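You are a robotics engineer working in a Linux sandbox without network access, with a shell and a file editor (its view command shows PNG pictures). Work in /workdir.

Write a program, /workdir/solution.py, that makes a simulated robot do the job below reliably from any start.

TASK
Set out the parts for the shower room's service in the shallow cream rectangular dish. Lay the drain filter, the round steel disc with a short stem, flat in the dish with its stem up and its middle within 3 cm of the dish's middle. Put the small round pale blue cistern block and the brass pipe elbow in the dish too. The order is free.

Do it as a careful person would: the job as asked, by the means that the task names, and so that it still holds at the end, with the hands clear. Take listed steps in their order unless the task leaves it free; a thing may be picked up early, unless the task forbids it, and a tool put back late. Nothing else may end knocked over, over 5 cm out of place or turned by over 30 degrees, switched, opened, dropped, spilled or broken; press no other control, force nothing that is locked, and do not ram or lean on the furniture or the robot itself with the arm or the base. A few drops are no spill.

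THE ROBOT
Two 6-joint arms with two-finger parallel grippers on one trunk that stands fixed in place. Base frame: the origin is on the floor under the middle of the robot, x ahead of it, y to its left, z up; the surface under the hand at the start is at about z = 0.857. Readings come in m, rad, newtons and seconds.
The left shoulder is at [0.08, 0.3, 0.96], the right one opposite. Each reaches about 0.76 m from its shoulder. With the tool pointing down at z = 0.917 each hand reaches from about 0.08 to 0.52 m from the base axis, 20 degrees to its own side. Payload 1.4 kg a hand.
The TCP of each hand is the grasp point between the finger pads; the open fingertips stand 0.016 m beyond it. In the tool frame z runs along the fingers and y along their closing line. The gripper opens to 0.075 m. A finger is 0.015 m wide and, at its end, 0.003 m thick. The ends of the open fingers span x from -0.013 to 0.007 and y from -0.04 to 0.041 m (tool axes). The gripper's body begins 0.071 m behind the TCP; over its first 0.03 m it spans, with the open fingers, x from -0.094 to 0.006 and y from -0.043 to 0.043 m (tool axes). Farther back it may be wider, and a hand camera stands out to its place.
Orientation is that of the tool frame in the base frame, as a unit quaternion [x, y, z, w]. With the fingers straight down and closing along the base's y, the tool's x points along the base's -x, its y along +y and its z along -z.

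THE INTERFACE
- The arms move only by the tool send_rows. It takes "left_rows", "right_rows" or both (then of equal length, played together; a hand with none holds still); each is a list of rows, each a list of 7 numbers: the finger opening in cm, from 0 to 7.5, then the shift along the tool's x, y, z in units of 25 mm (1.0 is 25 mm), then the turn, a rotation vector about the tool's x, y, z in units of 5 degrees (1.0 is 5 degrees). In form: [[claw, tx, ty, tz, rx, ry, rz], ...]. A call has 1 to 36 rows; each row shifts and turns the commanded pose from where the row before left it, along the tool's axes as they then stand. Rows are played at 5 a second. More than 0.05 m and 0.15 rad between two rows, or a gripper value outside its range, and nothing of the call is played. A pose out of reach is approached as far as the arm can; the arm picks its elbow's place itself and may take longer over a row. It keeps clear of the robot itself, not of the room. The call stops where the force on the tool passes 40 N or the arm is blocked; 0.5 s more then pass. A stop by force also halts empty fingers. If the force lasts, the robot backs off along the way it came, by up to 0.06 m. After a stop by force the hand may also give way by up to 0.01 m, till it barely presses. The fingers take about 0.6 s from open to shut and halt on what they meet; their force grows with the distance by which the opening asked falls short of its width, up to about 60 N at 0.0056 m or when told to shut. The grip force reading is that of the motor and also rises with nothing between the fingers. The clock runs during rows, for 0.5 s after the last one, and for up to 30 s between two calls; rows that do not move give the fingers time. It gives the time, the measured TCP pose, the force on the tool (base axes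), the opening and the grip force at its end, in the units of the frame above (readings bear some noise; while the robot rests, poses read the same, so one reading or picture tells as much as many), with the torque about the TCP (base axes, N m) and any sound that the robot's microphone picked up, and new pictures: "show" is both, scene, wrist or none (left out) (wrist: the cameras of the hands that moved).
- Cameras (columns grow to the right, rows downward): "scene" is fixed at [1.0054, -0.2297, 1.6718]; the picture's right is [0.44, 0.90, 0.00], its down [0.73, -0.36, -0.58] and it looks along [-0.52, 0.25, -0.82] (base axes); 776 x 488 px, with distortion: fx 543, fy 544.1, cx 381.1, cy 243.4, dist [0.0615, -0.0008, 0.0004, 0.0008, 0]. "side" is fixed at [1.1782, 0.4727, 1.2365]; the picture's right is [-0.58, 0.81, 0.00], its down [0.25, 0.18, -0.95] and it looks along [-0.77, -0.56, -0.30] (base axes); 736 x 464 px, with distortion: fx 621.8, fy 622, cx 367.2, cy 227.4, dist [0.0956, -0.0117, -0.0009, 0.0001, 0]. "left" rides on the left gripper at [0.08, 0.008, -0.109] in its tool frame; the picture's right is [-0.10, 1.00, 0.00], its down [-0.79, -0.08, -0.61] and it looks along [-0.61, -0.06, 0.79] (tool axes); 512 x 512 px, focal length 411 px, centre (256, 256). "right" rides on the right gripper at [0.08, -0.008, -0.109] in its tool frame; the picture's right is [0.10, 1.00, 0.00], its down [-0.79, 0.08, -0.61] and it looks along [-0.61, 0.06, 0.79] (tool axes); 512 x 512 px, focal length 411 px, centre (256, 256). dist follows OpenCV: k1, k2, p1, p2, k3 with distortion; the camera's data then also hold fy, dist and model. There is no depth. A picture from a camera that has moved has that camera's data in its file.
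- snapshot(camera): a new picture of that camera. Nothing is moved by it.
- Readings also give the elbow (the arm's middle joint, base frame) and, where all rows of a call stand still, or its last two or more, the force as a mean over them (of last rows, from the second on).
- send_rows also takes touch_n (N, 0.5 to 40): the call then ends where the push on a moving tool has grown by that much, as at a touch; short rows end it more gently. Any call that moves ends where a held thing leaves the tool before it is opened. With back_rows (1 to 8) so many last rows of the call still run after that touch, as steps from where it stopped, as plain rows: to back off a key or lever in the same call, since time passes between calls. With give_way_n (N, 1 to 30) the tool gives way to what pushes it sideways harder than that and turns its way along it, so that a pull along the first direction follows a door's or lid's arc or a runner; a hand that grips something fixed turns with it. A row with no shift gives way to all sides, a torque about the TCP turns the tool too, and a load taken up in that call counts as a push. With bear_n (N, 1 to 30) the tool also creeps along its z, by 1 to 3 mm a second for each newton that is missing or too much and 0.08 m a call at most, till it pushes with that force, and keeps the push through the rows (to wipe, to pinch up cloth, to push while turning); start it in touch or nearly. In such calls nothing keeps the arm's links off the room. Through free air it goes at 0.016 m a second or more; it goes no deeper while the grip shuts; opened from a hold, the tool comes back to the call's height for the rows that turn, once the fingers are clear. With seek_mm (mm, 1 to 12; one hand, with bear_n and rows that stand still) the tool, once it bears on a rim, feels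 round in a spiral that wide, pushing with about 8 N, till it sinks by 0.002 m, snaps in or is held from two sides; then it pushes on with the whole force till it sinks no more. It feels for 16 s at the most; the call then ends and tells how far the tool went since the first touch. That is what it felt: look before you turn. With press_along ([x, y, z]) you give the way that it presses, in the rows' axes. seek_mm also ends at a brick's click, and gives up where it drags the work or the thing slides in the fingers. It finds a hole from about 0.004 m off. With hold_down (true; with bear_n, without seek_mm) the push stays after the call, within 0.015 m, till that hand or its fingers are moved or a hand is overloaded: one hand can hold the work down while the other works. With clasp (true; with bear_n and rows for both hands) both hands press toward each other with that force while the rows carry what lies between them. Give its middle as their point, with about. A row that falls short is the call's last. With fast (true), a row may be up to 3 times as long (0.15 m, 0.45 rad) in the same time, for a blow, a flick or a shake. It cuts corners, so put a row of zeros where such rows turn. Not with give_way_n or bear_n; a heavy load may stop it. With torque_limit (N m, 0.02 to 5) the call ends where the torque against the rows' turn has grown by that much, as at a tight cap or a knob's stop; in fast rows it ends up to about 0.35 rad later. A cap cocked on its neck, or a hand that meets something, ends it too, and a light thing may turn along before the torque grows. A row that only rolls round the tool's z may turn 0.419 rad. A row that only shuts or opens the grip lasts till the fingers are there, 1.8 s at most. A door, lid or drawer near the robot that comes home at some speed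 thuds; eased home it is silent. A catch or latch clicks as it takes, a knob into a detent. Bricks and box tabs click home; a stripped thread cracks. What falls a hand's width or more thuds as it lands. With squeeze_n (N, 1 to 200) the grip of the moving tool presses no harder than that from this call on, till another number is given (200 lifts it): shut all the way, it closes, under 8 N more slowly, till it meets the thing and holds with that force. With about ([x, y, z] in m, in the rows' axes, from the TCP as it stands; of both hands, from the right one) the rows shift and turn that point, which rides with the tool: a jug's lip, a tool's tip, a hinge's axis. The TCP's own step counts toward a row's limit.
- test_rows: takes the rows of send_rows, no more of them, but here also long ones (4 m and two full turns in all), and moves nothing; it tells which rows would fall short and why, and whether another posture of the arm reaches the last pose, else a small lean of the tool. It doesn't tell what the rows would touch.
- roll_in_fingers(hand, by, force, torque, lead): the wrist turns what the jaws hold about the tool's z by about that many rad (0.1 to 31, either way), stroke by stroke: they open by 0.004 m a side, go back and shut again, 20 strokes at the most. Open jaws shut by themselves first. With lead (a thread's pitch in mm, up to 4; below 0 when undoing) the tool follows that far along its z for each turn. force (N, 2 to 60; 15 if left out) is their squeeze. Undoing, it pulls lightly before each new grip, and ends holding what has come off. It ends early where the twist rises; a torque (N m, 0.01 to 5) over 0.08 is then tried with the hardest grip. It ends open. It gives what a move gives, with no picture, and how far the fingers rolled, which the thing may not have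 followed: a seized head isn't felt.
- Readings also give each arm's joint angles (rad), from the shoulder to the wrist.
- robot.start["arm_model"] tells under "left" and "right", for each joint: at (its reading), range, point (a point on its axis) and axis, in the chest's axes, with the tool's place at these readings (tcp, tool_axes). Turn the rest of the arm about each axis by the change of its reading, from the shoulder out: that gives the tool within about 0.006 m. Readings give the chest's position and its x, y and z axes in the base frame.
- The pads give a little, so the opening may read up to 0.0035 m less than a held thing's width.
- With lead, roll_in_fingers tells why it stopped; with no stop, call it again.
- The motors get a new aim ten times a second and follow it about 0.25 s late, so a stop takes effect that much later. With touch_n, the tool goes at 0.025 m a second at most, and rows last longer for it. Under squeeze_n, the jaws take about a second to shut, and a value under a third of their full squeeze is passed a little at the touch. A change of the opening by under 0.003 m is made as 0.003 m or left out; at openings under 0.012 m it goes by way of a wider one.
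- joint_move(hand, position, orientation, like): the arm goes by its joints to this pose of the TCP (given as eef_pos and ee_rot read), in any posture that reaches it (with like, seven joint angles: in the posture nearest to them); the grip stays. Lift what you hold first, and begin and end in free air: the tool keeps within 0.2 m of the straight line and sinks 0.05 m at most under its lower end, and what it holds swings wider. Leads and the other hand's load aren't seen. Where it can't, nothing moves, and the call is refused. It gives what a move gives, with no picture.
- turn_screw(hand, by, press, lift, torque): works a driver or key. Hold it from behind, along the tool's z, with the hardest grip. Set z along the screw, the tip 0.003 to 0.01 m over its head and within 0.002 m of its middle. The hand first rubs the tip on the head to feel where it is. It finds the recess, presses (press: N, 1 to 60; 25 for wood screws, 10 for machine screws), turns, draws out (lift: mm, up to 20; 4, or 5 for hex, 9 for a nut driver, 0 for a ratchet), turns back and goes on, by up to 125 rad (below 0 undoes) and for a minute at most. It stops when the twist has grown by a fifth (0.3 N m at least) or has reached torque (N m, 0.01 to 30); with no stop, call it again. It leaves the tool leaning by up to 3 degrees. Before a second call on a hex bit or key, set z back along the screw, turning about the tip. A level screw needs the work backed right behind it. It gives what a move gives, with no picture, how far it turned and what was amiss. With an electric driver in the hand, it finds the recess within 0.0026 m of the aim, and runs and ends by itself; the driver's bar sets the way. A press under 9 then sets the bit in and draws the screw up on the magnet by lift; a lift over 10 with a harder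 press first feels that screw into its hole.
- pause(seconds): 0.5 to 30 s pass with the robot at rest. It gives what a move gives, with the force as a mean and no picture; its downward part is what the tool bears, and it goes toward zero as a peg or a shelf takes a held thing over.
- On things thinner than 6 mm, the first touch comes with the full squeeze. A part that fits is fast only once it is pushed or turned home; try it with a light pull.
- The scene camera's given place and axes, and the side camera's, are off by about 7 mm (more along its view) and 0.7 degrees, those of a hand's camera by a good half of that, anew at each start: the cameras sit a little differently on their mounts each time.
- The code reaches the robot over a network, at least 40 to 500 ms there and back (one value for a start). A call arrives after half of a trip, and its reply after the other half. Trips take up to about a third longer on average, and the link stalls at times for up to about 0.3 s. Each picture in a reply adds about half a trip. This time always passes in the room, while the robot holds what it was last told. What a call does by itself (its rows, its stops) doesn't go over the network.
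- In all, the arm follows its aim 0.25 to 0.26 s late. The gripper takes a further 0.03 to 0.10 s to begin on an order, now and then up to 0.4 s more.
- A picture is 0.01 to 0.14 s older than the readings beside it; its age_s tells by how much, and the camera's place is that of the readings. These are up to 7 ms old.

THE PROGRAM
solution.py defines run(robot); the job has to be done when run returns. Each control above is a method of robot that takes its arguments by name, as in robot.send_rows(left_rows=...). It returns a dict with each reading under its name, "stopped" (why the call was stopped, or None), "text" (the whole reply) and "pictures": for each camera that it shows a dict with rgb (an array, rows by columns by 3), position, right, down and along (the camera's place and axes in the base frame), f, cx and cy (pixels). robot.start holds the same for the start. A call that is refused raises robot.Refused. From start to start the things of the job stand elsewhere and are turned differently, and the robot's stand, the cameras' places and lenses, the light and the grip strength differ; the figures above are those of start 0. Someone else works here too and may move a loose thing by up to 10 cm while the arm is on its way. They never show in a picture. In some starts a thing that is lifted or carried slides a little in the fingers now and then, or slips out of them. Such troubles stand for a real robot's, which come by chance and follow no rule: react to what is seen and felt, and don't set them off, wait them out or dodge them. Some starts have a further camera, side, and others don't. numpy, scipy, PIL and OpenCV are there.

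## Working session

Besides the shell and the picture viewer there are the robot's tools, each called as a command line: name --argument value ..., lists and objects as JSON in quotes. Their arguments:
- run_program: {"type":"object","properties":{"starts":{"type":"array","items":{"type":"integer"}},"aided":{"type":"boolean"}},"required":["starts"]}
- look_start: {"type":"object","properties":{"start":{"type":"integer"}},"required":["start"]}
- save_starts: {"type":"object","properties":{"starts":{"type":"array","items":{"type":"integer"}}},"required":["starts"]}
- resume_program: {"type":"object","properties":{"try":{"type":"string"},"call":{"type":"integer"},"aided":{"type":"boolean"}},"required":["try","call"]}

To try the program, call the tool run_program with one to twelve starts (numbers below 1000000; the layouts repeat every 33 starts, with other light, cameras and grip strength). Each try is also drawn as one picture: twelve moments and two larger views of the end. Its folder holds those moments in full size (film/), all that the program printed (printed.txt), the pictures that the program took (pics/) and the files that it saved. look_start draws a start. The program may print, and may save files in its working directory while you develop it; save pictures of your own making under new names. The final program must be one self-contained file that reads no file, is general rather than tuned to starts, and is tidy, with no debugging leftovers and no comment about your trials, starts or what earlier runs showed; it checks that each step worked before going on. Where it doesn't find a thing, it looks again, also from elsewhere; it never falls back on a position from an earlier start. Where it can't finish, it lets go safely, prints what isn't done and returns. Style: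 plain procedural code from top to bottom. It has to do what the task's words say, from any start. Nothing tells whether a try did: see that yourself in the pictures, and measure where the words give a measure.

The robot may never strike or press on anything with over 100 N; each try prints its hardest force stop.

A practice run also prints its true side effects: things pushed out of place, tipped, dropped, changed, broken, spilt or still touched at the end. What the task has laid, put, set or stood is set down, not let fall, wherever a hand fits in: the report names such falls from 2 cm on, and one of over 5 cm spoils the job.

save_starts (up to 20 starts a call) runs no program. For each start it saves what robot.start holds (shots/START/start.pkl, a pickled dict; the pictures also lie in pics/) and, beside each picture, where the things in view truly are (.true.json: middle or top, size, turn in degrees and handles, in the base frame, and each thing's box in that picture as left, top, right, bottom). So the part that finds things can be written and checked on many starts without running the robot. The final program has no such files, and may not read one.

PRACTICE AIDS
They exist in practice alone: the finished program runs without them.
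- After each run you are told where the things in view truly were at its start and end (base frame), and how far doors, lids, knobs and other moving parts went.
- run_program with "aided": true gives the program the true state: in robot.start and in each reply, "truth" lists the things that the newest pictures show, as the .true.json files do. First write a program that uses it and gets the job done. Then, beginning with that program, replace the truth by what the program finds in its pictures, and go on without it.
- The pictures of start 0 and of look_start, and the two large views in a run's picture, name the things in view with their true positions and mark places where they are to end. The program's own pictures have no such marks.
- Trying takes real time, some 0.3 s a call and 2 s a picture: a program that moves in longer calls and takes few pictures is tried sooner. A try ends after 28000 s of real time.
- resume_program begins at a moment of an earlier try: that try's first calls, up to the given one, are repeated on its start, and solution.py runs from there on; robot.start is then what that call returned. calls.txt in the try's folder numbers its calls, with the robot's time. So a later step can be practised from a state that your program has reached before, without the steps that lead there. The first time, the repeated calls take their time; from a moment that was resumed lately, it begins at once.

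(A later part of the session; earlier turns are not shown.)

```bash
cd /workdir && ls && wc -l src/*.py && cat src/e_job.py
```

```text
pics
runs
shots
solution.py
src
start0
tools
view
  415 src/a_vision.py
  212 src/b_find.py
  220 src/c_arm.py
  180 src/d_plan.py
  344 src/e_job.py
 1371 total
from d_plan import *  #DEV


# ---------------------------------------------------------------- keeping track of the things

def survey_view(job, attempt):
    """A picture of the counter; later attempts look from other places."""
    cameras = [camera for camera in ("scene", "side") if camera in job["robot"].start["pictures"]]
    if attempt < 4:
        for hand in SHOULDER:
            park(job, hand, (0, 0.6, -0.6, 0)[attempt])
        return fixed_view(job, cameras[-1 if attempt == 3 else 0])
    hand = list(SHOULDER)[attempt % 2]
    azimuth = job[hand]["home"] + (0, 0.55, -0.55)[(attempt - 4) // 2]
    cam = view_from_above(job, hand, np.r_[(SHOULDER[hand] + 0.56 * level(azimuth))[:2], job["counter"]], 0.45)
    park(job, hand)
    return cam


def taken_by(poses):
    """The circles that the parts among these things take up."""
    return [(poses[name][0], RADIUS[name] - 0.005) for name in PARTS if name in poses]


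def survey(job, wanted):
    """Find the dish and the parts that aren't known to lie in it. True if it and the wanted part are found."""
    found = {}
    for attempt in range(10):
        cam = survey_view(job, attempt)
        dish = find_dish(cam, job["counter"], 0.0005 if job["things"] or found else 0.01)
        if dish and not found:
            found = {"dish": dish, **{name: job["things"][name] for name in job["in_dish"]}}
            job["counter"], overview = dish[0][2], cam
        elif dish and np.linalg.norm(found["dish"][0] - dish[0]) < 0.1:
            cam["pos"] += found["dish"][0] - dish[0]
        for name in PARTS:
            if found and name not in found:
                pose = find_part(cam, name, found["dish"], taken_by(found) + job["ruled_out"][name])
                if pose or name in job["things"]:
                    found[name] = pose or job["things"][name]
                    SHOW(cam, name, *found[name], cam["score"] if pose else -1)  #DEV
        if wanted in found:
            job["things"] = found
            job["clutter"], job["bare"] = map_counter(overview, found)
            return True
    job["ruled_out"][wanted].clear()
    return False


def dish_has_moved(job):
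    """See by the fixed camera whether the dish was moved; if so, note where it and its contents are now."""
    cam, things = fixed_view(job), job["things"]
    centre, axes = things["dish"]
    in_place = search(cam, "dish", centre, yawed([-4, -2, 0, 2, 4], axes), 0.012, (0.95, 1, 1.05))[0]
    score, pos, rot = search(cam, "dish", centre, yawed(np.arange(-45, 46, 3), axes), 0.11, (0.95, 1, 1.05))
    LOG(job, " dishcheck", ((onto_height(cam, pos, centre[2]) - centre) * 1000).round(), round(score, 2), round(in_place, 2))  #DEV
    if score < 0.12 + max(in_place, 0.28):
        return False
    pos, rot = refine(cam, "dish", onto_height(cam, pos, centre[2]), rot, [0.02, 0.02, 1e-4], [1e-5, 1e-5, 0.1], (3, 2))
    for name in job["in_dish"] | {"dish"}:
        things[name] = pos + rot @ axes.T @ (things[name][0] - centre), rot @ axes.T @ things[name][1]
    return True


def line_up(job, hand, cam, seen):
    """Correct an arm's pose and its picture's so that the dish, as seen there, lies level and in its place."""
    arm, centre = job[hand], job["things"]["dish"][0]
    pos, rot = tool_pose(job, hand)
    upright = turn(np.cross(seen[1][:, 2], UP))
    cam["pos"], cam["rot"] = centre + upright @ (cam["pos"] - seen[0]), upright @ cam["rot"]
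    arm["shift"] = arm["shift"] + centre + upright @ (pos - seen[0]) - pos
    arm["twist"] = arm["twist"] @ rot.T @ upright @ rot
    job["things"]["dish"] = centre, upright @ seen[1]
    LOG(job, " dish", hand, "shift", (arm["shift"] * 1000).round(1), "twist", np.degrees(turn_between(np.eye(3), arm["twist"])).round(1))  #DEV


def lying_properly(job):
    """The parts that lie in the dish as asked. Till the filter does, the others have to leave room for it."""
    dish, proper = job["things"]["dish"], set()
    for name in (name for name in PARTS if name in job["in_dish"]):
        pos, rot = job["things"][name]
        LOG(None, " lies", name, ((pos - dish[0]) @ dish[1] * 1000).round(1), "tilt", np.degrees(np.arccos(rot[2, 2])).round(1))  #DEV
        off_middle = np.linalg.norm((pos - dish[0])[:2])
        if name == "filter":
            good = off_middle < 0.022 and rot[2, 2] > np.cos(0.13)
        else:
            on_rim = dish_distance(dish, pos + np.vstack(hulls(name)) @ rot.T).max() > 0.002
            good = not on_rim and ("filter" in proper or off_middle > RADIUS[name] + 0.03)
        if good:
            proper.add(name)
    return proper


def parts_in_dish(cam, dish, expected):
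    """The poses of the expected parts that show in the dish. The filter gets a second try, the others blanked."""
    poses = {}
    for name in ("elbow", "filter", "block", "filter"):
        pose = name in expected - set(poses) and find_in_dish(cam, name, dish, taken_by(poses))
        if pose:
            poses[name] = pose
        if pose and name != "filter":
            cam["clear"] *= 1 - cv2.dilate(silhouette(cam, name, *pose), disc(3))
    return poses


def inspect_dish(job, hand, expected):
    """Look at the dish closely, line the arm up with it and see which of the expected parts lie in it."""
    seen, found = False, set()
    for swing in VIEW_SWINGS:
        cam = view_from_above(job, hand, job["things"]["dish"][0], 0.35, swing)
        if dish_has_moved(job):
            continue
        rim = find_rim(cam, *job["things"]["dish"])
        if not rim:
            job[hand].update(shift=np.zeros(3), twist=np.eye(3))
            continue
        seen = True
        line_up(job, hand, cam, rim)
        poses = parts_in_dish(cam, job["things"]["dish"], expected)
        job["things"].update(poses)
        found.update(poses)
        if found == expected:
            break
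    if seen:
        job["in_dish"] = found
        job["done"] = lying_properly(job)
    return seen


# ---------------------------------------------------------------- handling the parts

def by_the_rim(job, name):
    return abs(dish_distance(job["things"]["dish"], job["things"][name][0])) < 0.04


def least_match(job, name):
    return HALF_HIDDEN_MATCH[name] if by_the_rim(job, name) else CLOSE_MATCH[name]


def look_at_part(job, hand, name):
    """Find a part again from close above. False if it isn't where it was."""
    pos = job["things"][name][0]
    for swing in VIEW_SWINGS:
        pose = find_near(view_from_above(job, hand, pos, 0.25, swing), name, pos, 0.055, least_match(job, name))
        if pose and abs(pose[0][2] - underside(name, pose[1]) - job["counter"]) < 0.025:
            job["things"][name] = pose
            return True
    del job["things"][name]
    job["in_dish"].discard(name)
    job["ruled_out"][name].append((pos, 0.015))
    return False


def follow_part(job, hand, name):
    """Take the part's pose anew from where the hand stands. False if it is gone or has moved."""
    pos, rot = job["things"][name]
    loose_tilt = 0.01 if rot[2, 2] > 0.99 else 0.2
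    score, pose = fit_near(hand_view(job, hand), name, pos, yawed([-8, 0, 8], rot), 0.015, loose_tilt)
    LOG(job, " follow", name, ((pose[0] - pos) * 1000).round(1), "None" if score < least_match(job, name) or np.linalg.norm(pose[0] - pos) > 0.02 else "")  #DEV
    if score < least_match(job, name) or np.linalg.norm(pose[0] - pos) > 0.02:
        return False
    job["things"][name] = pose
    return True


def hover(job, hand, name, pos, rot):
    """Stop short of a tool pose at a part and look once more: the place as that look corrects it, or None."""
    offset = pos - job["things"][name][0]
    arrived = move_exactly(job, hand, pos + 0.04 * UP - 0.02 * level(heading(rot[:, 2])), rot, 0.1, 0.01)
    return job["things"][name][0] + offset if arrived and follow_part(job, hand, name) else None


def pick_up(job, hand, name, pos, rot, opening):
    """Grip a part by a planned grasp. True if it is held."""
    pos = hover(job, hand, name, pos, rot)
    if pos is None:
        return False
    job[hand]["opening"] = opening
    for above, within in ((0.028, 0.005), (0.01, 0.005), (0, 0.003)):
        if not move_exactly(job, hand, pos + above * UP, rot, 0.04, within):
            return False
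    if np.linalg.norm(tool_pose(job, hand)[0] - pos) > 0.008:
        return False
    set_fingers(job, hand, 0.0, squeeze_n=GRIP_FORCE)
    LOG(job, " closed", job["now"][hand + "_opening"], job["now"][hand + "_grip_force"])  #DEV
    return holding(job, hand, name)


def holding(job, hand, name):
    narrowest, widest = GRIP_WIDTH[name]
    return narrowest < job["now"][hand + "_opening"] < widest and "left the tool" not in str(job["now"]["stopped"])


def let_go(job, hand):
    """Open the fingers a little and lift them clear."""
    if job[hand]["opening"] == 0:
        set_fingers(job, hand, job["now"][hand + "_opening"] + 0.014)
    rise(job, hand, 0.09)


def touch_down(job, hand, pos, rot):
    """Lower the tool to the given pose, and on until it, or what it holds, rests on something."""
    if not move(job, hand, pos + 0.003 * UP, rot, 0.04):
        return
    unfollowed = 0.0
    for _ in range(12):
        before, (aim, axes) = tool_pose(job, hand)[0][2], job[hand]["aim"]
        if not send(job, hand, [(aim - 0.0015 * UP, axes), (aim - 0.003 * UP, axes)]):
            return
        LOG(job, "   down", ((tool_pose(job, hand)[0] - pos) * 1000).round(1), job["now"][hand + "_contact_force"])  #DEV
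        height = tool_pose(job, hand)[0][2]
        unfollowed = max(unfollowed + 0.003 - (before - height), 0)
        if unfollowed > np.clip(height - pos[2], 0.002, 0.007):
            send(job, hand, [(aim, axes)])
            return


def drag_along(job, hand, name, pos, rot, pull):
    """Draw a part over the counter by a planned drag."""
    job[hand]["opening"] = 0.0
    pos = hover(job, hand, name, pos, rot)
    if pos is not None and move_exactly(job, hand, pos + 0.015 * UP, rot, 0.04, 0.003):
        touch_down(job, hand, pos, rot)
        job[hand]["bias"] = job[hand]["bias"] - DRAG_PRESS * UP
        move(job, hand, tool_pose(job, hand)[0] + pull, rot, 0.025)
        LOG(job, "   dragged", ((tool_pose(job, hand)[0] - pos - pull) * 1000).round(1))  #DEV
    rise(job, hand, 0.09)


def carry(job, hand, name):
    """Carry the gripped part low over the counter and set it down: in the dish, or else for the other hand.

    If the dish moves meanwhile, aim anew; but after a grip by its rim it may have come along, so go back."""
    start, axes = tool_pose(job, hand)
    held, width = held_pose(job, name, start, axes), job["now"][hand + "_opening"]
    arrived = move_exactly(job, hand, start + CARRY_HEIGHT * UP, axes, 0.05, 0.005)
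    for _ in range(1 if by_the_rim(job, name) else 3):
        if not (arrived and holding(job, hand, name)):
            break
        cost, pos, rot = plan_release(job, hand, name, axes, held, width, *spots_in_dish(job, name))
        if cost > TOO_COSTLY:
            _, pos, rot = plan_release(job, hand, name, axes, held, width, *spots_on_counter(job, name))
        arrived = move_exactly(job, hand, pos + CARRY_HEIGHT * UP, rot, 0.08, 0.005)
        if arrived and holding(job, hand, name) and not dish_has_moved(job):
            touch_down(job, hand, pos, rot)
            return
    if holding(job, hand, name) and move(job, hand, start + CARRY_HEIGHT * UP, axes, 0.05):
        touch_down(job, hand, start, axes)


def choose_hand(job, name):
    """The hand that can best take a part and, if it can, also bring it into the dish."""
    costs = {}
    for hand in SHOULDER:
        cost, pos, rot, opening = plan_grasp(job, hand, name)
        held = held_pose(job, name, pos, rot)
        release = plan_release(job, hand, name, rot, held, opening - 0.03, *spots_in_dish(job, name))
        costs[hand] = cost + min(release[0], TOO_COSTLY)
    return min(costs, key=costs.get)


def fetch(job, name):
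    """One attempt to bring a part into the dish, or nearer to a hand that can."""
    hand, things = choose_hand(job, name), job["things"]
    LOG(job, "fetch", name, hand)  #DEV
    inside = {part for part in PARTS if part in things and dish_distance(things["dish"], things[part][0]) < 0}
    if not inspect_dish(job, hand, inside) or name in job["done"] or not look_at_part(job, hand, name):
        return
    cost, *grasp = plan_grasp(job, hand, name)
    hemmed_in = cost > AWKWARD and by_the_rim(job, name) and dish_distance(things["dish"], things[name][0]) > 0.01
    drag_cost, *drag = plan_drag(job, hand, name) if hemmed_in or cost > TOO_COSTLY else [np.inf]
    if drag_cost < min(cost, 2 * TOO_COSTLY):
        drag_along(job, hand, name, *drag)
    elif cost < 2 * TOO_COSTLY and pick_up(job, hand, name, *grasp):
        carry(job, hand, name)
        things[name] = np.r_[tool_pose(job, hand)[0][:2], job["counter"] + underside(name, np.eye(3))], np.eye(3)
    let_go(job, hand)
    if dish_distance(things["dish"], tool_pose(job, hand)[0]) < 0.02:
        inspect_dish(job, hand, job["in_dish"] | {name})


def set_down_and_let_go(job):
    for hand in SHOULDER:
        if job[hand]["opening"] == 0:
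            touch_down(job, hand, *tool_pose(job, hand))
        let_go(job, hand)


# ---------------------------------------------------------------- the job

def new_job(robot):
    job = {
        "robot": robot,
        "now": robot.start,  # the latest readings
        "counter": NOMINAL_COUNTER,
        "things": {},  # poses, by name
        "in_dish": set(),  # the parts last seen in the dish
        "done": set(),  # those of them that lie as asked
        "ruled_out": {name: [] for name in PARTS},  # circles in which a close look didn't find the part
    }
    BEGIN(job, globals())  #DEV
    for hand in SHOULDER:
        pos, rot = read_pose(job, hand)
        cam = camera_of(robot.start["pictures"][hand])
        job[hand] = {
            "aim": (pos, rot),  # the commanded pose
            "opening": WIDE_OPEN,
            "bias": np.zeros(3),  # added to the aim for what the tool falls short
            "shift": np.zeros(3),  # with twist, the error of the pose readings
            "twist": np.eye(3),
            "home": heading(pos - SHOULDER[hand]),
            "camera_box": ((cam["pos"] - pos) @ rot, rot.T @ cam["rot"]),  # the camera's stated pose on the tool
            "mount": (-1, None, None),  # the score and pose of its best measurement
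        }
        measure_mount(job, hand, cam)
    return job


def next_part(job, attempts):
    """The part to fetch next, or None. One in the filter's way comes first; a stubborn one lets the others by."""
    waiting = [name for name in PARTS if name not in job["done"] and attempts[name] < MOST_ATTEMPTS]
    in_the_way = job["in_dish"] - {"filter"}
    return min(waiting, key=lambda name: (attempts[name] // ATTEMPTS_IN_TURN, name not in in_the_way), default=None)


def run(robot):
    job = new_job(robot)
    attempts = dict.fromkeys(PARTS, 0)
    while name := next_part(job, attempts):
        attempts[name] += 1
        try:
            if survey(job, name):
                fetch(job, name)
            else:
                attempts[name] += ATTEMPTS_IN_TURN
        except (robot.Refused, cv2.error, ValueError) as trouble:
            print(f"An attempt on the {name} was broken off: {trouble}")
            set_down_and_let_go(job)
    for hand in SHOULDER:
        park(job, hand)
    for name in PARTS:
        if name not in job["done"]:
            print(f"Not done: the {name} wasn't seen lying in the dish as asked.")
    END(job)  #DEV
```

```bash
cd /workdir && cat src/d_plan.py
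```

```text
from c_arm import *  #DEV


# ---------------------------------------------------------------- planning

def shortfall(margin, ample, least):
    """A cost: 0 for an ample margin, 3 at the least one, and steeply more below that."""
    return 3 * (np.maximum(ample - margin, 0) / (ample - least)) ** 2 + 2000 * np.maximum(least - margin, 0)


def on_map(chart, points):
    cells = np.clip(((points[..., :2] - GRID_LOW) / CELL).astype(int), 0, np.array(chart.shape) - 1)
    return chart[cells[..., 0], cells[..., 1]]


def free_room(job, points, name):
    """The distance of points from the dish's rim and from all things but the named part; negative inside."""
    things = job["things"]
    prisms = [(np.abs(dish_distance(things["dish"], points) + DISH_WALL) - DISH_WALL, HEIGHT["dish"]),
              (np.maximum(on_map(job["clutter"], points), -5 * dish_distance(things["dish"], points)), CLUTTER_HEIGHT)]
    for other in set(things) - {"dish", name}:
        away = np.linalg.norm(points[..., :2] - things[other][0][:2], axis=-1)
        floor = floor_at(things["dish"], things[other][0]) - job["counter"]
        tiers = FILTER_TIERS if other == "filter" else [(RADIUS[other], HEIGHT[other])]
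        prisms += [(away - radius, floor + height) for radius, height in tiers]
    gaps = np.array([(beside, points[..., 2] - job["counter"] - top) for beside, top in prisms])
    return np.min(np.linalg.norm(np.maximum(gaps, 0), axis=1) + np.minimum(gaps.max(axis=1), 0), axis=0)


def astride_rim(job, fingers):
    """Whether the fingers reach down on both sides of the dish's rim, and so could take hold of it."""
    low = fingers[..., 2] < job["counter"] + HEIGHT["dish"] + 0.002
    outside = dish_distance(job["things"]["dish"], fingers) > -DISH_WALL / 2
    return (low & outside).any(axis=1) & (low & ~outside).any(axis=1)


def pose_cost(job, hand, name, pos, rot, openings, sunk=0.0):
    """The cost of tool poses for their reach and their nearness to things, as the fingers pass through the openings.

    sunk is a known height error."""
    def placed(points):
        return pos[:, None] + points @ rot.transpose(0, 2, 1) + sunk * UP

    body = placed(body_points(job, hand))
    fingers = placed(np.hstack([finger_points(opening) for opening in openings]))
    return (shortfall(reach_to_spare(job, hand, pos, rot), 0.02, 0.002)
            + shortfall(body[..., 2].min(axis=1) - job["counter"], 0.018, 0.005)
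            + shortfall(free_room(job, body, name).min(axis=1), 0.02, 0.005)
            + shortfall(free_room(job, fingers, name).min(axis=1), 0.014, 0.0)
            + 2 * TOO_COSTLY * astride_rim(job, fingers))


def grips_on(hand, name, pos, rot):
    """Ways to grip a part with a level closing line: rows of the hand's azimuth, the grip's middle, width and cost."""
    outward = heading(pos - SHOULDER[hand])
    if name == "elbow":
        lines = [(rot @ level(np.radians(angle)), pos + rot @ [x, y, 0], *rest) for angle, x, y, *rest in ELBOW_GRIPS]
        lines.append((rot[:, 2], pos + rot @ CROWN[name], HEIGHT[name], 0))
        grips = [(heading(line) + np.pi / 2, *middle, width + 0.02 * abs(line[2]), cost + 12 * line[2] ** 2)
                 for line, middle, width, cost in lines if abs(line[2]) < 0.8]
    else:
        azimuths = outward + np.radians(np.arange(-72, 73, 8))
        slants = np.abs(level(azimuths + np.pi / 2) @ rot[:, 2])
        middle, width = (pos + 0.022 * rot[:, 2], 0.012) if name == "filter" else (pos, 0.034)
        grips = [(azimuth, *middle, width + 0.01 * slant, 12 * min(slant ** 2, 1 - slant ** 2))
                 for azimuth, slant in zip(azimuths, slants)]
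    grips = np.array(grips)
    grips[:, 0] = outward + wrapped(2 * (grips[:, 0] - outward)) / 2
    grips[:, -1] += 0.8 * (grips[:, 0] - outward) ** 2
    return grips


def height_error(job, name):
    """How far a part was seen below the surface that it must rest on."""
    pos, rot = job["things"][name]
    return floor_at(job["things"]["dish"], pos) + underside(name, rot) - pos[2]


def plan_grasp(job, hand, name):
    """The best grasp of a part by one hand: its cost, the tool's pose and the opening to come in with."""
    grips = grips_on(hand, name, *job["things"][name])
    index, tilt, higher, shallower, slack = combinations(
        np.arange(len(grips)), np.radians([10, 20, 28, 34, 40, 44, 47, 50, 52, 54, 56, 58]),
        [0, 0.003, 0.006] if name == "block" else [0, 0.002], [0, 0.003, 0.006], [0.034, 0.016])
    azimuth, x, y, z, width, cost = grips[index].T
    tip = z + higher - (0.009 if name == "filter" else 0.006)
    axes = leaning(azimuth, tilt)
    places = np.c_[x, y, tip - axes[:, 2] @ [0.007, 0, 0.016]] - (0.004 + shallower)[:, None] * level(azimuth)
    opening = np.minimum(width + slack, WIDE_OPEN)
    cost = cost + pose_cost(job, hand, name, places, axes, np.linspace(opening, width, 3), height_error(job, name))
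    cost += 2 * (tilt - 0.7) ** 2 + higher / 0.007 + (shallower / 0.005) ** 2 + 0.5 * (slack < 0.03)
    best = np.argmin(cost)
    LOG(job, " grasp", hand, name, "cost", cost[best].round(1), "az", np.degrees(wrapped(azimuth[best] - heading(places[best] - SHOULDER[hand]))).round(), "tilt", np.degrees(tilt[best]).round(), "hi", higher[best], "sh", shallower[best], "open", opening[best].round(3), "grip", index[best], "spare", reach_to_spare(job, hand, places[best], axes[best]).round(3))  #DEV
    return cost[best], places[best], axes[best], opening[best]


def plan_pull(job, hand, name):
    """The shift that best brings a part nearer and clear of other things, and keeps it on the counter."""
    pos = job["things"][name][0]
    length, aside = combinations(DRAG_LENGTHS, np.radians(np.arange(-80, 81, 10)))
    pulls = length[:, None] * level(heading(SHOULDER[hand] - pos) + aside)
    room = free_room(job, np.linspace(pos + pulls / 3, pos + pulls, 5), name) - RADIUS[name]
    bare = on_map(job["bare"], pos + pulls) - RADIUS[name]
    cost = shortfall(room.min(axis=0), 0.015, 0.003) + shortfall(np.minimum(room[-1], bare), 0.03, 0.005)
    return pulls[np.argmin(cost + 2 * aside ** 2 - 60 * length)]


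def plan_drag(job, hand, name):
    """The best way to draw a part along with the shut fingertips: its cost, the tool's pose and the pull.

    The tips hook over the part's far edge. Where they can't, they bear on its top, which takes flat fingers."""
    pos, rot = job["things"][name]
    top = np.r_[(pos + rot @ CROWN[name])[:2], pos[2] + underside(name, -rot)]
    pull = plan_pull(job, hand, name)
    swing, tilt, roll, across = combinations(np.radians(np.arange(-32, 33, 8)), np.radians(np.arange(46, 79, 2)),
                                             np.radians(np.arange(-90, 91, 15)), [-0.4, 0, 0.25, 0.5, 1.25, 1.5])
    azimuth, overhang = heading(pos - SHOULDER[hand]) + swing, 0.016 * np.maximum(across - 1, 0)
    beyond = np.minimum(across, 1) * extent(name, rot, azimuth) + overhang
    axes = leaning(azimuth, tilt) @ about(2, roll)
    corners = np.array(combinations([-0.006, 0.007], [-0.003, 0.003], [0.016]))
    places = top + beyond[:, None] * level(azimuth) - axes @ [0.004, 0, 0.016]
    places[:, 2] = top[2] - (axes[:, 2] @ corners).min(axis=1) - 0.7 * overhang / np.tan(tilt)
    sunk = height_error(job, name)
    cost = np.max([pose_cost(job, hand, name, places + share * pull, axes, [0], sunk) for share in (0, 0.5, 1)], axis=0)
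    cost += 2.5 * (1.5 - across) ** 2 + TOO_COSTLY * ((across < 1) & (tilt < np.radians(63)))
    cost += 0.5 * roll ** 2 + swing ** 2 + 2 * wrapped(heading(-pull) - azimuth) ** 2
    best = np.argmin(cost)
    LOG(job, " drag", hand, name, "cost", cost[best].round(1), np.degrees([swing[best], tilt[best], roll[best]]).round(), "across", across[best], "pull", pull.round(3), "spare", reach_to_spare(job, hand, places[best], axes[best]).round(3), "body", ((places[best] + body_points(job, hand) @ axes[best].T)[:, 2].min() + sunk - job["counter"]).round(3), "dist", np.linalg.norm((pos - SHOULDER[hand])[:2]).round(3))  #DEV
    return cost[best], places[best], axes[best], pull


def spots_in_dish(job, name):
    """Places for a part on the dish's floor, and their costs."""
    centre, axes = job["things"]["dish"]
    if name == "filter":
        x, y = combinations(*[np.arange(-0.015, 0.016, 0.005)] * 2)
    else:
        x, y = combinations(np.arange(-0.09, 0.091, 0.006), np.arange(-0.045, 0.046, 0.009))
    spots = centre + np.c_[x, y] @ axes.T[:2] + DISH_FLOOR * UP
    cost = shortfall(free_room(job, spots, name) - RADIUS[name], 0.016, 0.002)
    if name == "filter":
        cost += (np.hypot(x, y) / 0.007) ** 2
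    else:
        way = np.linspace(job["things"][name][0], spots, 30)
        cost += shortfall(np.hypot(x, y) - RADIUS["filter"] - RADIUS[name], 0.005, -0.005)
        cost += np.linalg.norm((way - centre)[..., :2], axis=2).min(axis=0) < RADIUS[name] + 0.015
    keep = np.argsort(cost)[:90]
    return spots[keep], cost[keep]


def spots_on_counter(job, name):
    """Places on the bare counter where one hand can leave a part for the other, and their costs."""
    dish = job["things"]["dish"]
    spots = counter_grid(job["counter"])[::5, ::5].reshape(-1, 3)
    room = np.min([free_room(job, spots, name), on_map(job["bare"], spots), dish_distance(dish, spots)], axis=0)
    reach = np.max([np.linalg.norm((spots - shoulder)[:, :2], axis=1) for shoulder in SHOULDER.values()], axis=0)
    cost = shortfall(room - RADIUS[name], 0.03, 0.005) + 50 * np.maximum(reach - EASY_REACH, 0)
    cost += 5 * np.linalg.norm(spots - job["things"][name][0], axis=1)
    keep = np.argsort(cost)[:90]
    return spots[keep], cost[keep]


def held_pose(job, name, pos, rot):
    """A part's pose in the axes of a tool that grips it at the given pose."""
    return (job["things"][name][0] - pos) @ rot, rot.T @ job["things"][name][1]


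def plan_release(job, hand, name, grasp_rot, held, width, spots, spot_cost):
    """The best way to set a held part down on one of the spots: its cost and the tool's pose."""
    held_pos, held_rot = held
    index, swing, nod = combinations(np.arange(len(spots)), np.radians([-45, -30, -20, -10, 0, 10, 20, 30, 45]),
                                     np.radians(np.arange(-15, 16, 3)))
    axes = leaning(heading(spots[index] - SHOULDER[hand]) + swing, np.arccos(-grasp_rot[2, 2]) + nod)
    height = underside(name, axes @ held_rot)
    places = spots[index] + np.outer(height, UP) - axes @ held_pos
    cost = spot_cost[index] + pose_cost(job, hand, name, places, axes, [width + 0.012])
    cost += 0.8 * swing ** 2 + (nod / 0.3) ** 2 + 120 * (height - height.min())
    best = np.argmin(cost)
    LOG(job, " release", hand, name, "cost", cost[best].round(1), "spot", ((spots[index[best]] - job["things"]["dish"][0]) @ job["things"]["dish"][1]).round(3), "swing", np.degrees(swing[best]).round(), "nod", np.degrees(nod[best]).round(), "spare", reach_to_spare(job, hand, places[best], axes[best]).round(3))  #DEV
    return cost[best], places[best], axes[best]
```

```bash
cd /workdir && cat src/a_vision.py
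```

```text
"""Set out the drain filter, the brass elbow and the cistern block in the cream dish.

The scene camera finds the things by their outlines and colours. For each part, a hand camera lines its arm
up with the dish and finds the part again from close by. The hand grips the part, carries it low, feels it
down onto the dish's floor and looks whether all lies as asked. What doesn't is fetched again.

Lengths are in m and angles in rad unless noted. A pose is a pair: position and rotation matrix.
"""
import cv2
import numpy as np
from scipy.spatial.transform import Rotation
from dev import *  #DEV

UP = np.array([0.0, 0.0, 1.0])

# ---------------------------------------------------------------- the robot

SHOULDER = {"left": np.array([0.06, 0.3, 0.96]), "right": np.array([0.06, -0.3, 0.96])}  # on the upright axis
SHOULDER_OUT, UPPER_ARM, FOREARM, WRIST_LINK = 0.02, 0.264, 0.2522, 0.074
STRETCHED = 0.5145  # upper arm and forearm at their straightest
WRIST_IN_TOOL = np.array([-0.044, 0.0, -0.1663])
JOINT_RANGE = np.array([[-2.4, -1.4, 0.14, -1.26, -1.45, -1.88], [2.4, 2.0, 2.7, 1.72, 1.45, 1.88]])
FRICTION_LAG = np.array([0.0035, 0.011, 0.007, 0.005, 0.003, 0.003])  # how far each joint trails its aim
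EASY_REACH = 0.62  # from the shoulder, on the counter
WIDE_OPEN = 0.075

# A finger in tool axes: its plate (x, z), its thickness over z, and its outline as the hand camera sees it.
FINGER_PLATE = np.array([(0.007, -0.055), (0.007, 0.016), (-0.006, 0.016), (-0.055, -0.03), (-0.094, -0.047)])
FINGER_THICKNESS = ((-0.05, -0.036, -0.012, 0.016), (0.028, 0.018, 0.008, 0.003))
FINGER_OUTLINE = np.array([
    (-0.040, 0.0030, -0.018), (-0.022, 0.0014, 0.0), (-0.006, 0.0006, 0.016), (0.007, 0.0003, 0.016),
    (0.007, 0.0029, 0.016), (0.007, 0.0057, 0.0), (0.007, 0.0080, -0.012), (0.007, 0.0131, -0.024),
    (0.007, 0.0181, -0.036)])

# ---------------------------------------------------------------- the things

PARTS = ("filter", "elbow", "block")

# The parts are made of cylinders (end, end, radius).
CYLINDERS = {
    "filter": [((0, 0, 0), (0, 0, 0.002), 0.0366), ((0, 0, 0.0095), (0, 0, 0.029), 0.006)],
    "block": [((0, 0, -0.0101), (0, 0, 0.0101), 0.0166), ((0, 0, -0.012), (0, 0, 0.012), 0.0153)],
    "elbow": [
        ((-0.009, -0.009, -0.0103), (-0.009, -0.009, 0.0103), 0.0088),
        ((-0.009, -0.009, 0), (0.011, -0.009, 0), 0.0087),
        ((-0.009, -0.009, 0), (-0.009, 0.011, 0), 0.0087),
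        ((0.011, -0.009, 0), (0.021, -0.009, 0), 0.0098),
        ((-0.009, 0.011, 0), (-0.009, 0.021, 0), 0.0098),
    ],
}
DISH_HALF = np.array([0.120, 0.075])
DISH_CORNER, DISH_TAPER, DISH_WALL, DISH_FLOOR = 0.014, 0.002, 0.004, 0.0045
RADIUS = {"dish": 0.14, "filter": 0.037, "block": 0.017, "elbow": 0.028}
HEIGHT = {"dish": 0.020, "filter": 0.030, "block": 0.024, "elbow": 0.021}
FILTER_TIERS = [(0.037, 0.004), (0.022, 0.01), (0.007, 0.03)]  # radius and height of its brim, cone and stem
CROWN = {"filter": (0, 0, 0.026), "block": (0, 0, 0), "elbow": (-0.009, -0.009, 0)}  # where fingertips can bear
GRIP_WIDTH = {"filter": (0.006, 0.018), "block": (0.018, 0.0345), "elbow": (0.012, 0.064)}  # openings of a hold

# Ways to grip the elbow: the closing line's angle (degrees), its middle (x, y), the width there, and a cost.
ELBOW_GRIPS = [
    (0, 0.001, -0.007, 0.040, 0.0), (90, -0.007, 0.001, 0.040, 0.0),
    (15, 0.002, -0.0055, 0.042, 0.3), (75, -0.0055, 0.002, 0.042, 0.3),
    (-12, 0.001, -0.008, 0.044, 0.4), (102, -0.008, 0.001, 0.044, 0.4),
    (135, 0.001, 0.001, 0.057, 1.0)]

# ---------------------------------------------------------------- settings

NOMINAL_COUNTER = 0.857  # the stated height, used till the scene camera has measured it
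SEARCH_RANGE = 0.86  # things are looked for this far from the shoulders
GRID_LOW, GRID_HIGH, CELL = (-0.3, -1.2), (1.0, 1.2), 0.003  # the maps of the counter
CLUTTER_HEIGHT = 0.03  # allowed for other things beside a part

# The least match that counts as a find: anywhere, from close by, and where the dish's wall may hide some of a part.
MATCH = {"dish": 0.55, "filter": 0.5, "block": 0.57, "elbow": 0.31}
CLOSE_MATCH = {"dish": 0.4, "filter": 0.42, "block": 0.49, "elbow": 0.33}
HALF_HIDDEN_MATCH = {"filter": 0.36, "block": 0.39, "elbow": 0.29}
ASKEW_MARGIN = 0.1  # a leaning fit has to be that much better

# In the terms of contrast_image: each part's range of colour less the counter's, paleness, and a plain edge.
COLOUR = {
    "filter": ((-0.7, -0.6, -0.75), (0.4, 0.3, -0.1)),
    "block": ((-0.2, -0.9, -1.3), (0.7, 0.1, -0.35)),
    "elbow": ((-0.9, -0.3, 0.1), (-0.1, 0.9, 1.1)),
}
PALE = np.float32([0.3, -1, 0])
CLEAR_STEP = 0.15

GRIP_FORCE = 30  # N
CARRY_HEIGHT = 0.035  # over the counter: clear of the rim, and no great fall for a part that slips
DRAG_LENGTHS, DRAG_PRESS = (0.03, 0.045, 0.06), 0.006
AWKWARD, TOO_COSTLY = 3, 10  # costs of a plan that has little room or reach to spare, and of one that has none
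MOST_ATTEMPTS = 12  # for each part
ATTEMPTS_IN_TURN = 3  # before another part has its turn
VIEW_SWINGS = (0, 0.35, -0.35)  # the sides from which a hand camera looks, in turn


# ---------------------------------------------------------------- geometry

def unit(v):
    return v / np.maximum(np.linalg.norm(v, axis=-1, keepdims=True), 1e-12)


def turn(rotvec):
    return Rotation.from_rotvec(rotvec).as_matrix()


def turn_between(a, b):
    """Rotation vector, in the axes of a, that leads from orientation a to b."""
    return Rotation.from_matrix(a.T @ b).as_rotvec()


def about(axis, angle):
    return turn(np.multiply.outer(angle, np.eye(3)[axis]))


def heading(v):
    return np.arctan2(v[..., 1], v[..., 0])


def level(azimuth):
    return np.stack([np.cos(azimuth), np.sin(azimuth), 0 * azimuth], axis=-1)


def wrapped(angle):
    return (angle + np.pi) % (2 * np.pi) - np.pi


def combinations(*choices):
    return [grid.ravel() for grid in np.meshgrid(*choices, indexing="ij")]


def ring(count):
    return level((np.arange(count) + 0.5) * 2 * np.pi / count)


def along_polyline(corners, step):
    """Evenly spaced points on a polyline, and its direction at each."""
    lengths = np.linalg.norm(np.diff(corners, axis=0), axis=1)
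    marks = np.r_[0, np.cumsum(lengths)]
    s = np.arange(step / 2, marks[-1], step)
    piece = np.searchsorted(marks, s) - 1
    direction = unit(np.diff(corners, axis=0))[piece]
    return corners[piece] + (s - marks[piece])[:, None] * direction, direction


def dish_outline(step):
    corners = ring(24) * DISH_CORNER + np.sign(ring(24)) * np.r_[DISH_HALF - DISH_CORNER, 0]
    return along_polyline(np.r_[corners, corners[:1]], step)


def dish_distance(dish, points):
    """Level distance from the dish's outer edge; negative inside."""
    corner = np.abs((points - dish[0]) @ dish[1][:, :2]) - (DISH_HALF - DISH_CORNER)
    return np.linalg.norm(np.maximum(corner, 0), axis=-1) + np.minimum(corner.max(axis=-1), 0) - DISH_CORNER


def hulls(name):
    """Point sets whose convex hulls make up a shape (own frame)."""
    if name == "dish":
        outline = dish_outline(0.01)[0]
        return [np.r_[outline, outline + UP * HEIGHT["dish"]]]
    pieces = []
    for a, b, radius in CYLINDERS[name]:
        spokes = radius * np.roll(ring(20), np.argmax(np.subtract(b, a)) + 1, axis=1)
        pieces.append(np.r_[a + spokes, b + spokes])
    return pieces


def underside(name, rot):
    """How far a shape, so turned, reaches below its origin."""
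    return -np.min(rot[..., 2, :] @ np.vstack(hulls(name)).T, axis=-1)


def inside_cylinder(points, cylinder):
    a, b, radius = map(np.array, cylinder)
    s = (points - a) @ unit(b - a)
    off_axis = np.sum((points - a) ** 2, axis=-1) - s ** 2
    return (s > 0) & (s < np.linalg.norm(b - a)) & (off_axis < radius ** 2)


def extent(name, rot, azimuths):
    """How far a part, so turned, extends from its crown toward each azimuth."""
    points = CROWN[name] + np.arange(0.0005, 0.035, 0.001)[:, None, None] * level(azimuths) @ rot
    return 0.001 * np.any([inside_cylinder(points, cylinder) for cylinder in CYLINDERS[name]], axis=0).sum(axis=0)


def cylinder_edges(cylinder, eye, step):
    """The rims and flanks of a cylinder that face the eye: points and directions."""
    a, b, radius = map(np.array, cylinder)
    axis = unit(b - a)
    side = unit(np.cross(axis, eye - a))
    front = np.cross(side, axis)
    spokes = ring(int(2 * np.pi * radius / step)) @ np.array([front, side, axis])
    edges = []
    for end, outward in ((a, -axis), (b, axis)):
        rim = end + radius * spokes
        seen = (np.sum((eye - rim) * spokes, axis=1) > 0) | ((eye - end) @ outward > 0)
        edges.append((rim[seen], np.cross(axis, spokes[seen])))
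    lean = min(1.0, radius / max((eye - a) @ front, 1e-6))
    for sign in (-1, 1):
        flank = radius * (lean * front + sign * np.sqrt(1 - lean ** 2) * side)
        edges.append(along_polyline(np.array([a, b]) + flank, step))
    return map(np.vstack, zip(*edges))


def dish_edges(which, eye):
    """The dish's edges: all plain ones ("dish"), the outermost ("contour") or those of its pale top ("rim")."""
    points, direction = dish_outline(0.005)
    outward = np.cross(direction, UP)
    near = np.sum((eye - points) * outward, axis=1) > 0
    top, foot = points + UP * HEIGHT["dish"], points - DISH_TAPER * outward
    if which == "contour":
        return np.where(near[:, None], foot, top), direction
    if which == "rim":
        return np.r_[top - 0.0005 * outward, (top - DISH_WALL * outward)[~near]], np.r_[direction, -direction[~near]]
    return np.r_[top - DISH_WALL / 2 * outward * near[:, None], foot[near]], np.r_[direction, direction[near]]


def visible_edges(name, eye):
    """Points and directions of the edges of a shape, seen from eye (all in its own frame)."""
    if name == "fingers":
        points, direction = along_polyline(FINGER_OUTLINE + [0, WIDE_OPEN / 2, 0], 0.001)
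        return np.r_[points, points * [1, -1, 1]], np.r_[direction, direction * [1, -1, 1]]
    if name not in PARTS:
        return dish_edges(name, eye)
    edges = []
    for cylinder in CYLINDERS[name]:
        points, direction = cylinder_edges(cylinder, eye, 0.0016)
        rays = points[:, None] + np.arange(0.0005, 0.05, 0.002)[:, None] * unit(eye - points)[:, None]
        seen = np.ones(len(points), bool)
        for other in CYLINDERS[name]:
            if other is not cylinder:
                seen &= ~inside_cylinder(rays, other).any(axis=1)
        edges.append((points[seen], direction[seen]))
    return tuple(map(np.vstack, zip(*edges)))


# ---------------------------------------------------------------- cameras

def contrast_image(rgb):
    """Log brightness and two log colour ratios, weighted so that colour edges outweigh shadows."""
    r, g, b = cv2.split(np.log(cv2.GaussianBlur(np.float32(rgb), (0, 0), 0.7) + 25))
    return cv2.merge([(r + g + b) / 3, 3 * (r - g), 2 * ((r + g) / 2 - b)])


def hue_of(colour):
    """A measure of yellow against orange that shadows leave alone."""
    return colour[..., 2] - 0.8 * colour[..., 1]


def camera_of(picture):
    axes = Rotation.from_matrix(np.array([picture[k] for k in ("right", "down", "along")]).T)
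    contrast = contrast_image(picture["rgb"])
    return {
        "rgb": np.ascontiguousarray(picture["rgb"], np.uint8),  #DEV
        "contrast": contrast,
        "size": contrast.shape[:2],
        "clear": np.ones(contrast.shape[:2], np.float32),
        "pos": np.array(picture["position"], float),
        "rot": axes.as_matrix(),
        "focal": np.array([picture["f"], picture.get("fy", picture["f"])], float),
        "centre": np.array([picture["cx"], picture["cy"]], float),
        "dist": np.array(picture.get("dist", np.zeros(5)), float),
    }


def project(cam, points):
    local = (points - cam["pos"]) @ cam["rot"]
    depth = np.maximum(local[..., 2], 1e-3)
    x, y = np.clip(local[..., 0] / depth, -2, 2), np.clip(local[..., 1] / depth, -2, 2)
    k1, k2, p1, p2, k3 = cam["dist"]
    r = x * x + y * y
    gain = 1 + r * (k1 + r * (k2 + r * k3))
    bent = [x * gain + 2 * p1 * x * y + p2 * (r + 2 * x * x), y * gain + p1 * (r + 2 * y * y) + 2 * p2 * x * y]
    return np.stack(bent, axis=-1) * cam["focal"] + cam["centre"]


def sample(image, pixels, border=cv2.BORDER_REPLICATE):
    """Image values at an array of pixel positions."""
    grid = np.float32(pixels if pixels.ndim == 3 else pixels[None])
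    values = cv2.remap(image, grid, None, cv2.INTER_LINEAR, borderMode=border)
    return values if pixels.ndim == 3 else values[0]


def outline_in(cam, name, pos, rot):
    """A shape's visible edge points (own frame), with their pixels and pixel normals."""
    points, direction = visible_edges(name, (cam["pos"] - pos) @ rot)
    pixels = project(cam, pos + points @ rot.T)
    tangent = unit(project(cam, pos + (points + 1e-4 * direction) @ rot.T) - pixels)
    return points, pixels, tangent[:, ::-1] * [1, -1]


def edge_strength(name, step):
    """How strongly a step in colour speaks for a shape's edge."""
    return step @ PALE if name == "rim" else np.linalg.norm(step, axis=-1)


def edge_match(cam, name, pos, rot):
    """How sharply the picture changes across the edges of a placed shape: 1 at best."""
    _, pixels, normal = outline_in(cam, name, pos, rot)
    step = edge_strength(name, sample(cam["contrast"], pixels + normal) - sample(cam["contrast"], pixels - normal))
    return np.mean(sample(cam["clear"], pixels, cv2.BORDER_CONSTANT) * step / np.hypot(step, CLEAR_STEP))


def refine(cam, name, pos, rot, loose_pos, loose_rot, reaches):
    """Pull a shape's edges onto the picture's edges, searching so many pixels in each round.

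    loose_pos and loose_rot are the expected errors of the given pose, per base axis."""
    def placed(change, points):
        return project(cam, pos + change[:3] + points @ (turn(change[3:]) @ rot).T)

    change = np.zeros(6)
    prior = np.diag(1 / np.r_[loose_pos, loose_rot] ** 2)
    for reach in reaches:
        points, pixels, normal = outline_in(cam, name, pos + change[:3], turn(change[3:]) @ rot)
        steps = np.arange(-reach - 0.5, reach + 0.6, 0.25)
        lines = pixels[:, None] + steps[:, None] * normal[:, None]
        sideways = (normal[:, ::-1] * [1, -1])[:, None]
        profile = sum(sample(cam["contrast"], lines + k * sideways) for k in (-1, 0, 1)) / 3
        slope = np.maximum(edge_strength(name, profile[:, 4:] - profile[:, :-4]), 0)
        best = np.argmax(slope * np.exp(-(steps[2:-2] / reach) ** 2 / 4), axis=1)
        offset, strength = steps[2:-2][best], slope.max(axis=1)
        trust = sample(cam["clear"], pixels, cv2.BORDER_CONSTANT) * strength ** 2 / (strength ** 2 + 0.05 ** 2)
        trust = trust * (np.abs(offset) < reach)
        jacobian = np.array([np.sum((placed(change + 1e-5 * e, points) - pixels) * normal, axis=1)
                             for e in np.eye(6)]).T / 1e-5
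        step = np.zeros(6)
        for _ in range(4):
            weight = 0.3 * trust / (1 + ((offset - jacobian @ step) / (0.3 * reach)) ** 2)
            step = np.linalg.solve((jacobian.T * weight) @ jacobian + prior,
                                   (jacobian.T * weight) @ offset - prior @ change)
        change += step
    return pos + change[:3], turn(change[3:]) @ rot


def silhouette(cam, name, pos, rot):
    mask = np.zeros(cam["size"], np.uint8)
    for points in hulls(name):
        pixels = np.round(project(cam, pos + points @ rot.T)).astype(np.int32)
        cv2.fillConvexPoly(mask, cv2.convexHull(pixels), 1)
    return mask


def disc(radius):
    return cv2.getStructuringElement(cv2.MORPH_ELLIPSE, (2 * radius + 1, 2 * radius + 1))


def aimed_camera(eye, point, half, scale):
    """An ideal camera aimed at point, where a pixel measures scale; its picture is 2 half + 1 pixels wide."""
    along = unit(point - eye)
    right = unit(np.cross(along, UP))
    return {"pos": eye, "rot": np.c_[right, np.cross(along, right), along], "dist": np.zeros(5),
            "focal": np.linalg.norm(point - eye) / scale, "centre": half, "size": (2 * half + 1, 2 * half + 1)}


def seen_features(cam, view, name):
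    """The picture redrawn for an aimed camera: two layers of edge direction and, for the elbow, one of brass."""
    v, u = (np.indices(view["size"]) - view["centre"]) / view["focal"]
    pixels = project(cam, cam["pos"] + np.dstack([u, v, np.ones_like(u)]) @ view["rot"].T)
    blur = max(0.3, 0.6 * cam["focal"][0] / view["focal"])
    image = sample(cv2.GaussianBlur(cam["contrast"], (0, 0), blur), pixels)
    shown = sample(cam["clear"], pixels, cv2.BORDER_CONSTANT)
    gx, gy = cv2.Sobel(image, -1, 1, 0) / 8, cv2.Sobel(image, -1, 0, 1) / 8
    xx, yy, xy = (gx * gx).sum(axis=2), (gy * gy).sum(axis=2), (gx * gy).sum(axis=2)
    gain = shown / (xx + yy + 0.05 ** 2)
    layers = [(xx - yy) * gain, 2 * xy * gain]
    if name == "elbow":
        brass = shown * np.clip((hue_of(image) - np.median(hue_of(image)) - 0.1) / 0.2, 0, 1)
        layers.append(cv2.morphologyEx(brass, cv2.MORPH_CLOSE, disc(4)))
    return np.dstack(layers)


def expected_features(view, name, pos, rot):
    """Weights on the layers of seen_features that sum to 1 for a perfect picture of the shape."""
    _, pixels, normal = outline_in(view, name, pos, rot)
    column, row = np.clip(np.round(pixels).astype(int), 0, 2 * view["centre"]).T
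    x, y = normal.T
    weights = np.zeros((*view["size"], 2), np.float32)
    np.add.at(weights, (row, column), np.c_[x * x - y * y, 2 * x * y] / len(x))
    if name != "elbow":
        return weights
    inside = silhouette(view, name, pos, rot)
    around = cv2.dilate(inside, disc(6)) - inside
    return np.float32(np.dstack([weights, inside / inside.sum() - around / around.sum()]) / 2)


def search(cam, name, pos, rots, radius, depths=(1.0,), ruled_out=()):
    """The best match within radius of pos, among the given turns and depth ratios: score and pose.

    ruled_out lists level circles (middle, radius) in which the thing can't be."""
    scale, size = (0.0011, RADIUS[name] + 0.012) if name in PARTS else (0.002, 0.175)
    half = int(size / min(depths) / scale)
    slack = int(radius / scale)
    view = aimed_camera(cam["pos"], pos, half + slack, scale)
    seen = seen_features(cam, view, name)
    allowed = np.ones((2 * slack + 1, 2 * slack + 1), np.uint8)
    for middle, spread in ruled_out:
        circle = project(view, np.r_[middle[:2], pos[2]] + spread * ring(20)) - half
        cv2.fillConvexPoly(allowed, np.round(circle).astype(np.int32), 0)
    best = (-np.inf, pos, rots[0])
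    for rot in rots:
        for depth in depths:
            expected = expected_features(aimed_camera(cam["pos"], pos, half, scale * depth), name, pos, rot)
            _, score, _, corner = cv2.minMaxLoc(allowed * cv2.matchTemplate(seen, expected, cv2.TM_CCORR))
            if score > best[0]:
                local = np.r_[np.subtract(corner, slack), view["focal"]] * scale * depth
                best = (score, cam["pos"] + view["rot"] @ local, rot)
    return best


def match(cam, name, pos, rot):
    """How well the unhidden part of a placed shape fits the picture: 0 by chance, 1 at best."""
    pixels = outline_in(cam, name, pos, rot)[1]
    hidden = sample(1 - cam["clear"], pixels, cv2.BORDER_CONSTANT).mean()
    return search(cam, name, pos, [rot], 0.0)[0] / max(1 - hidden, 0.7)
```

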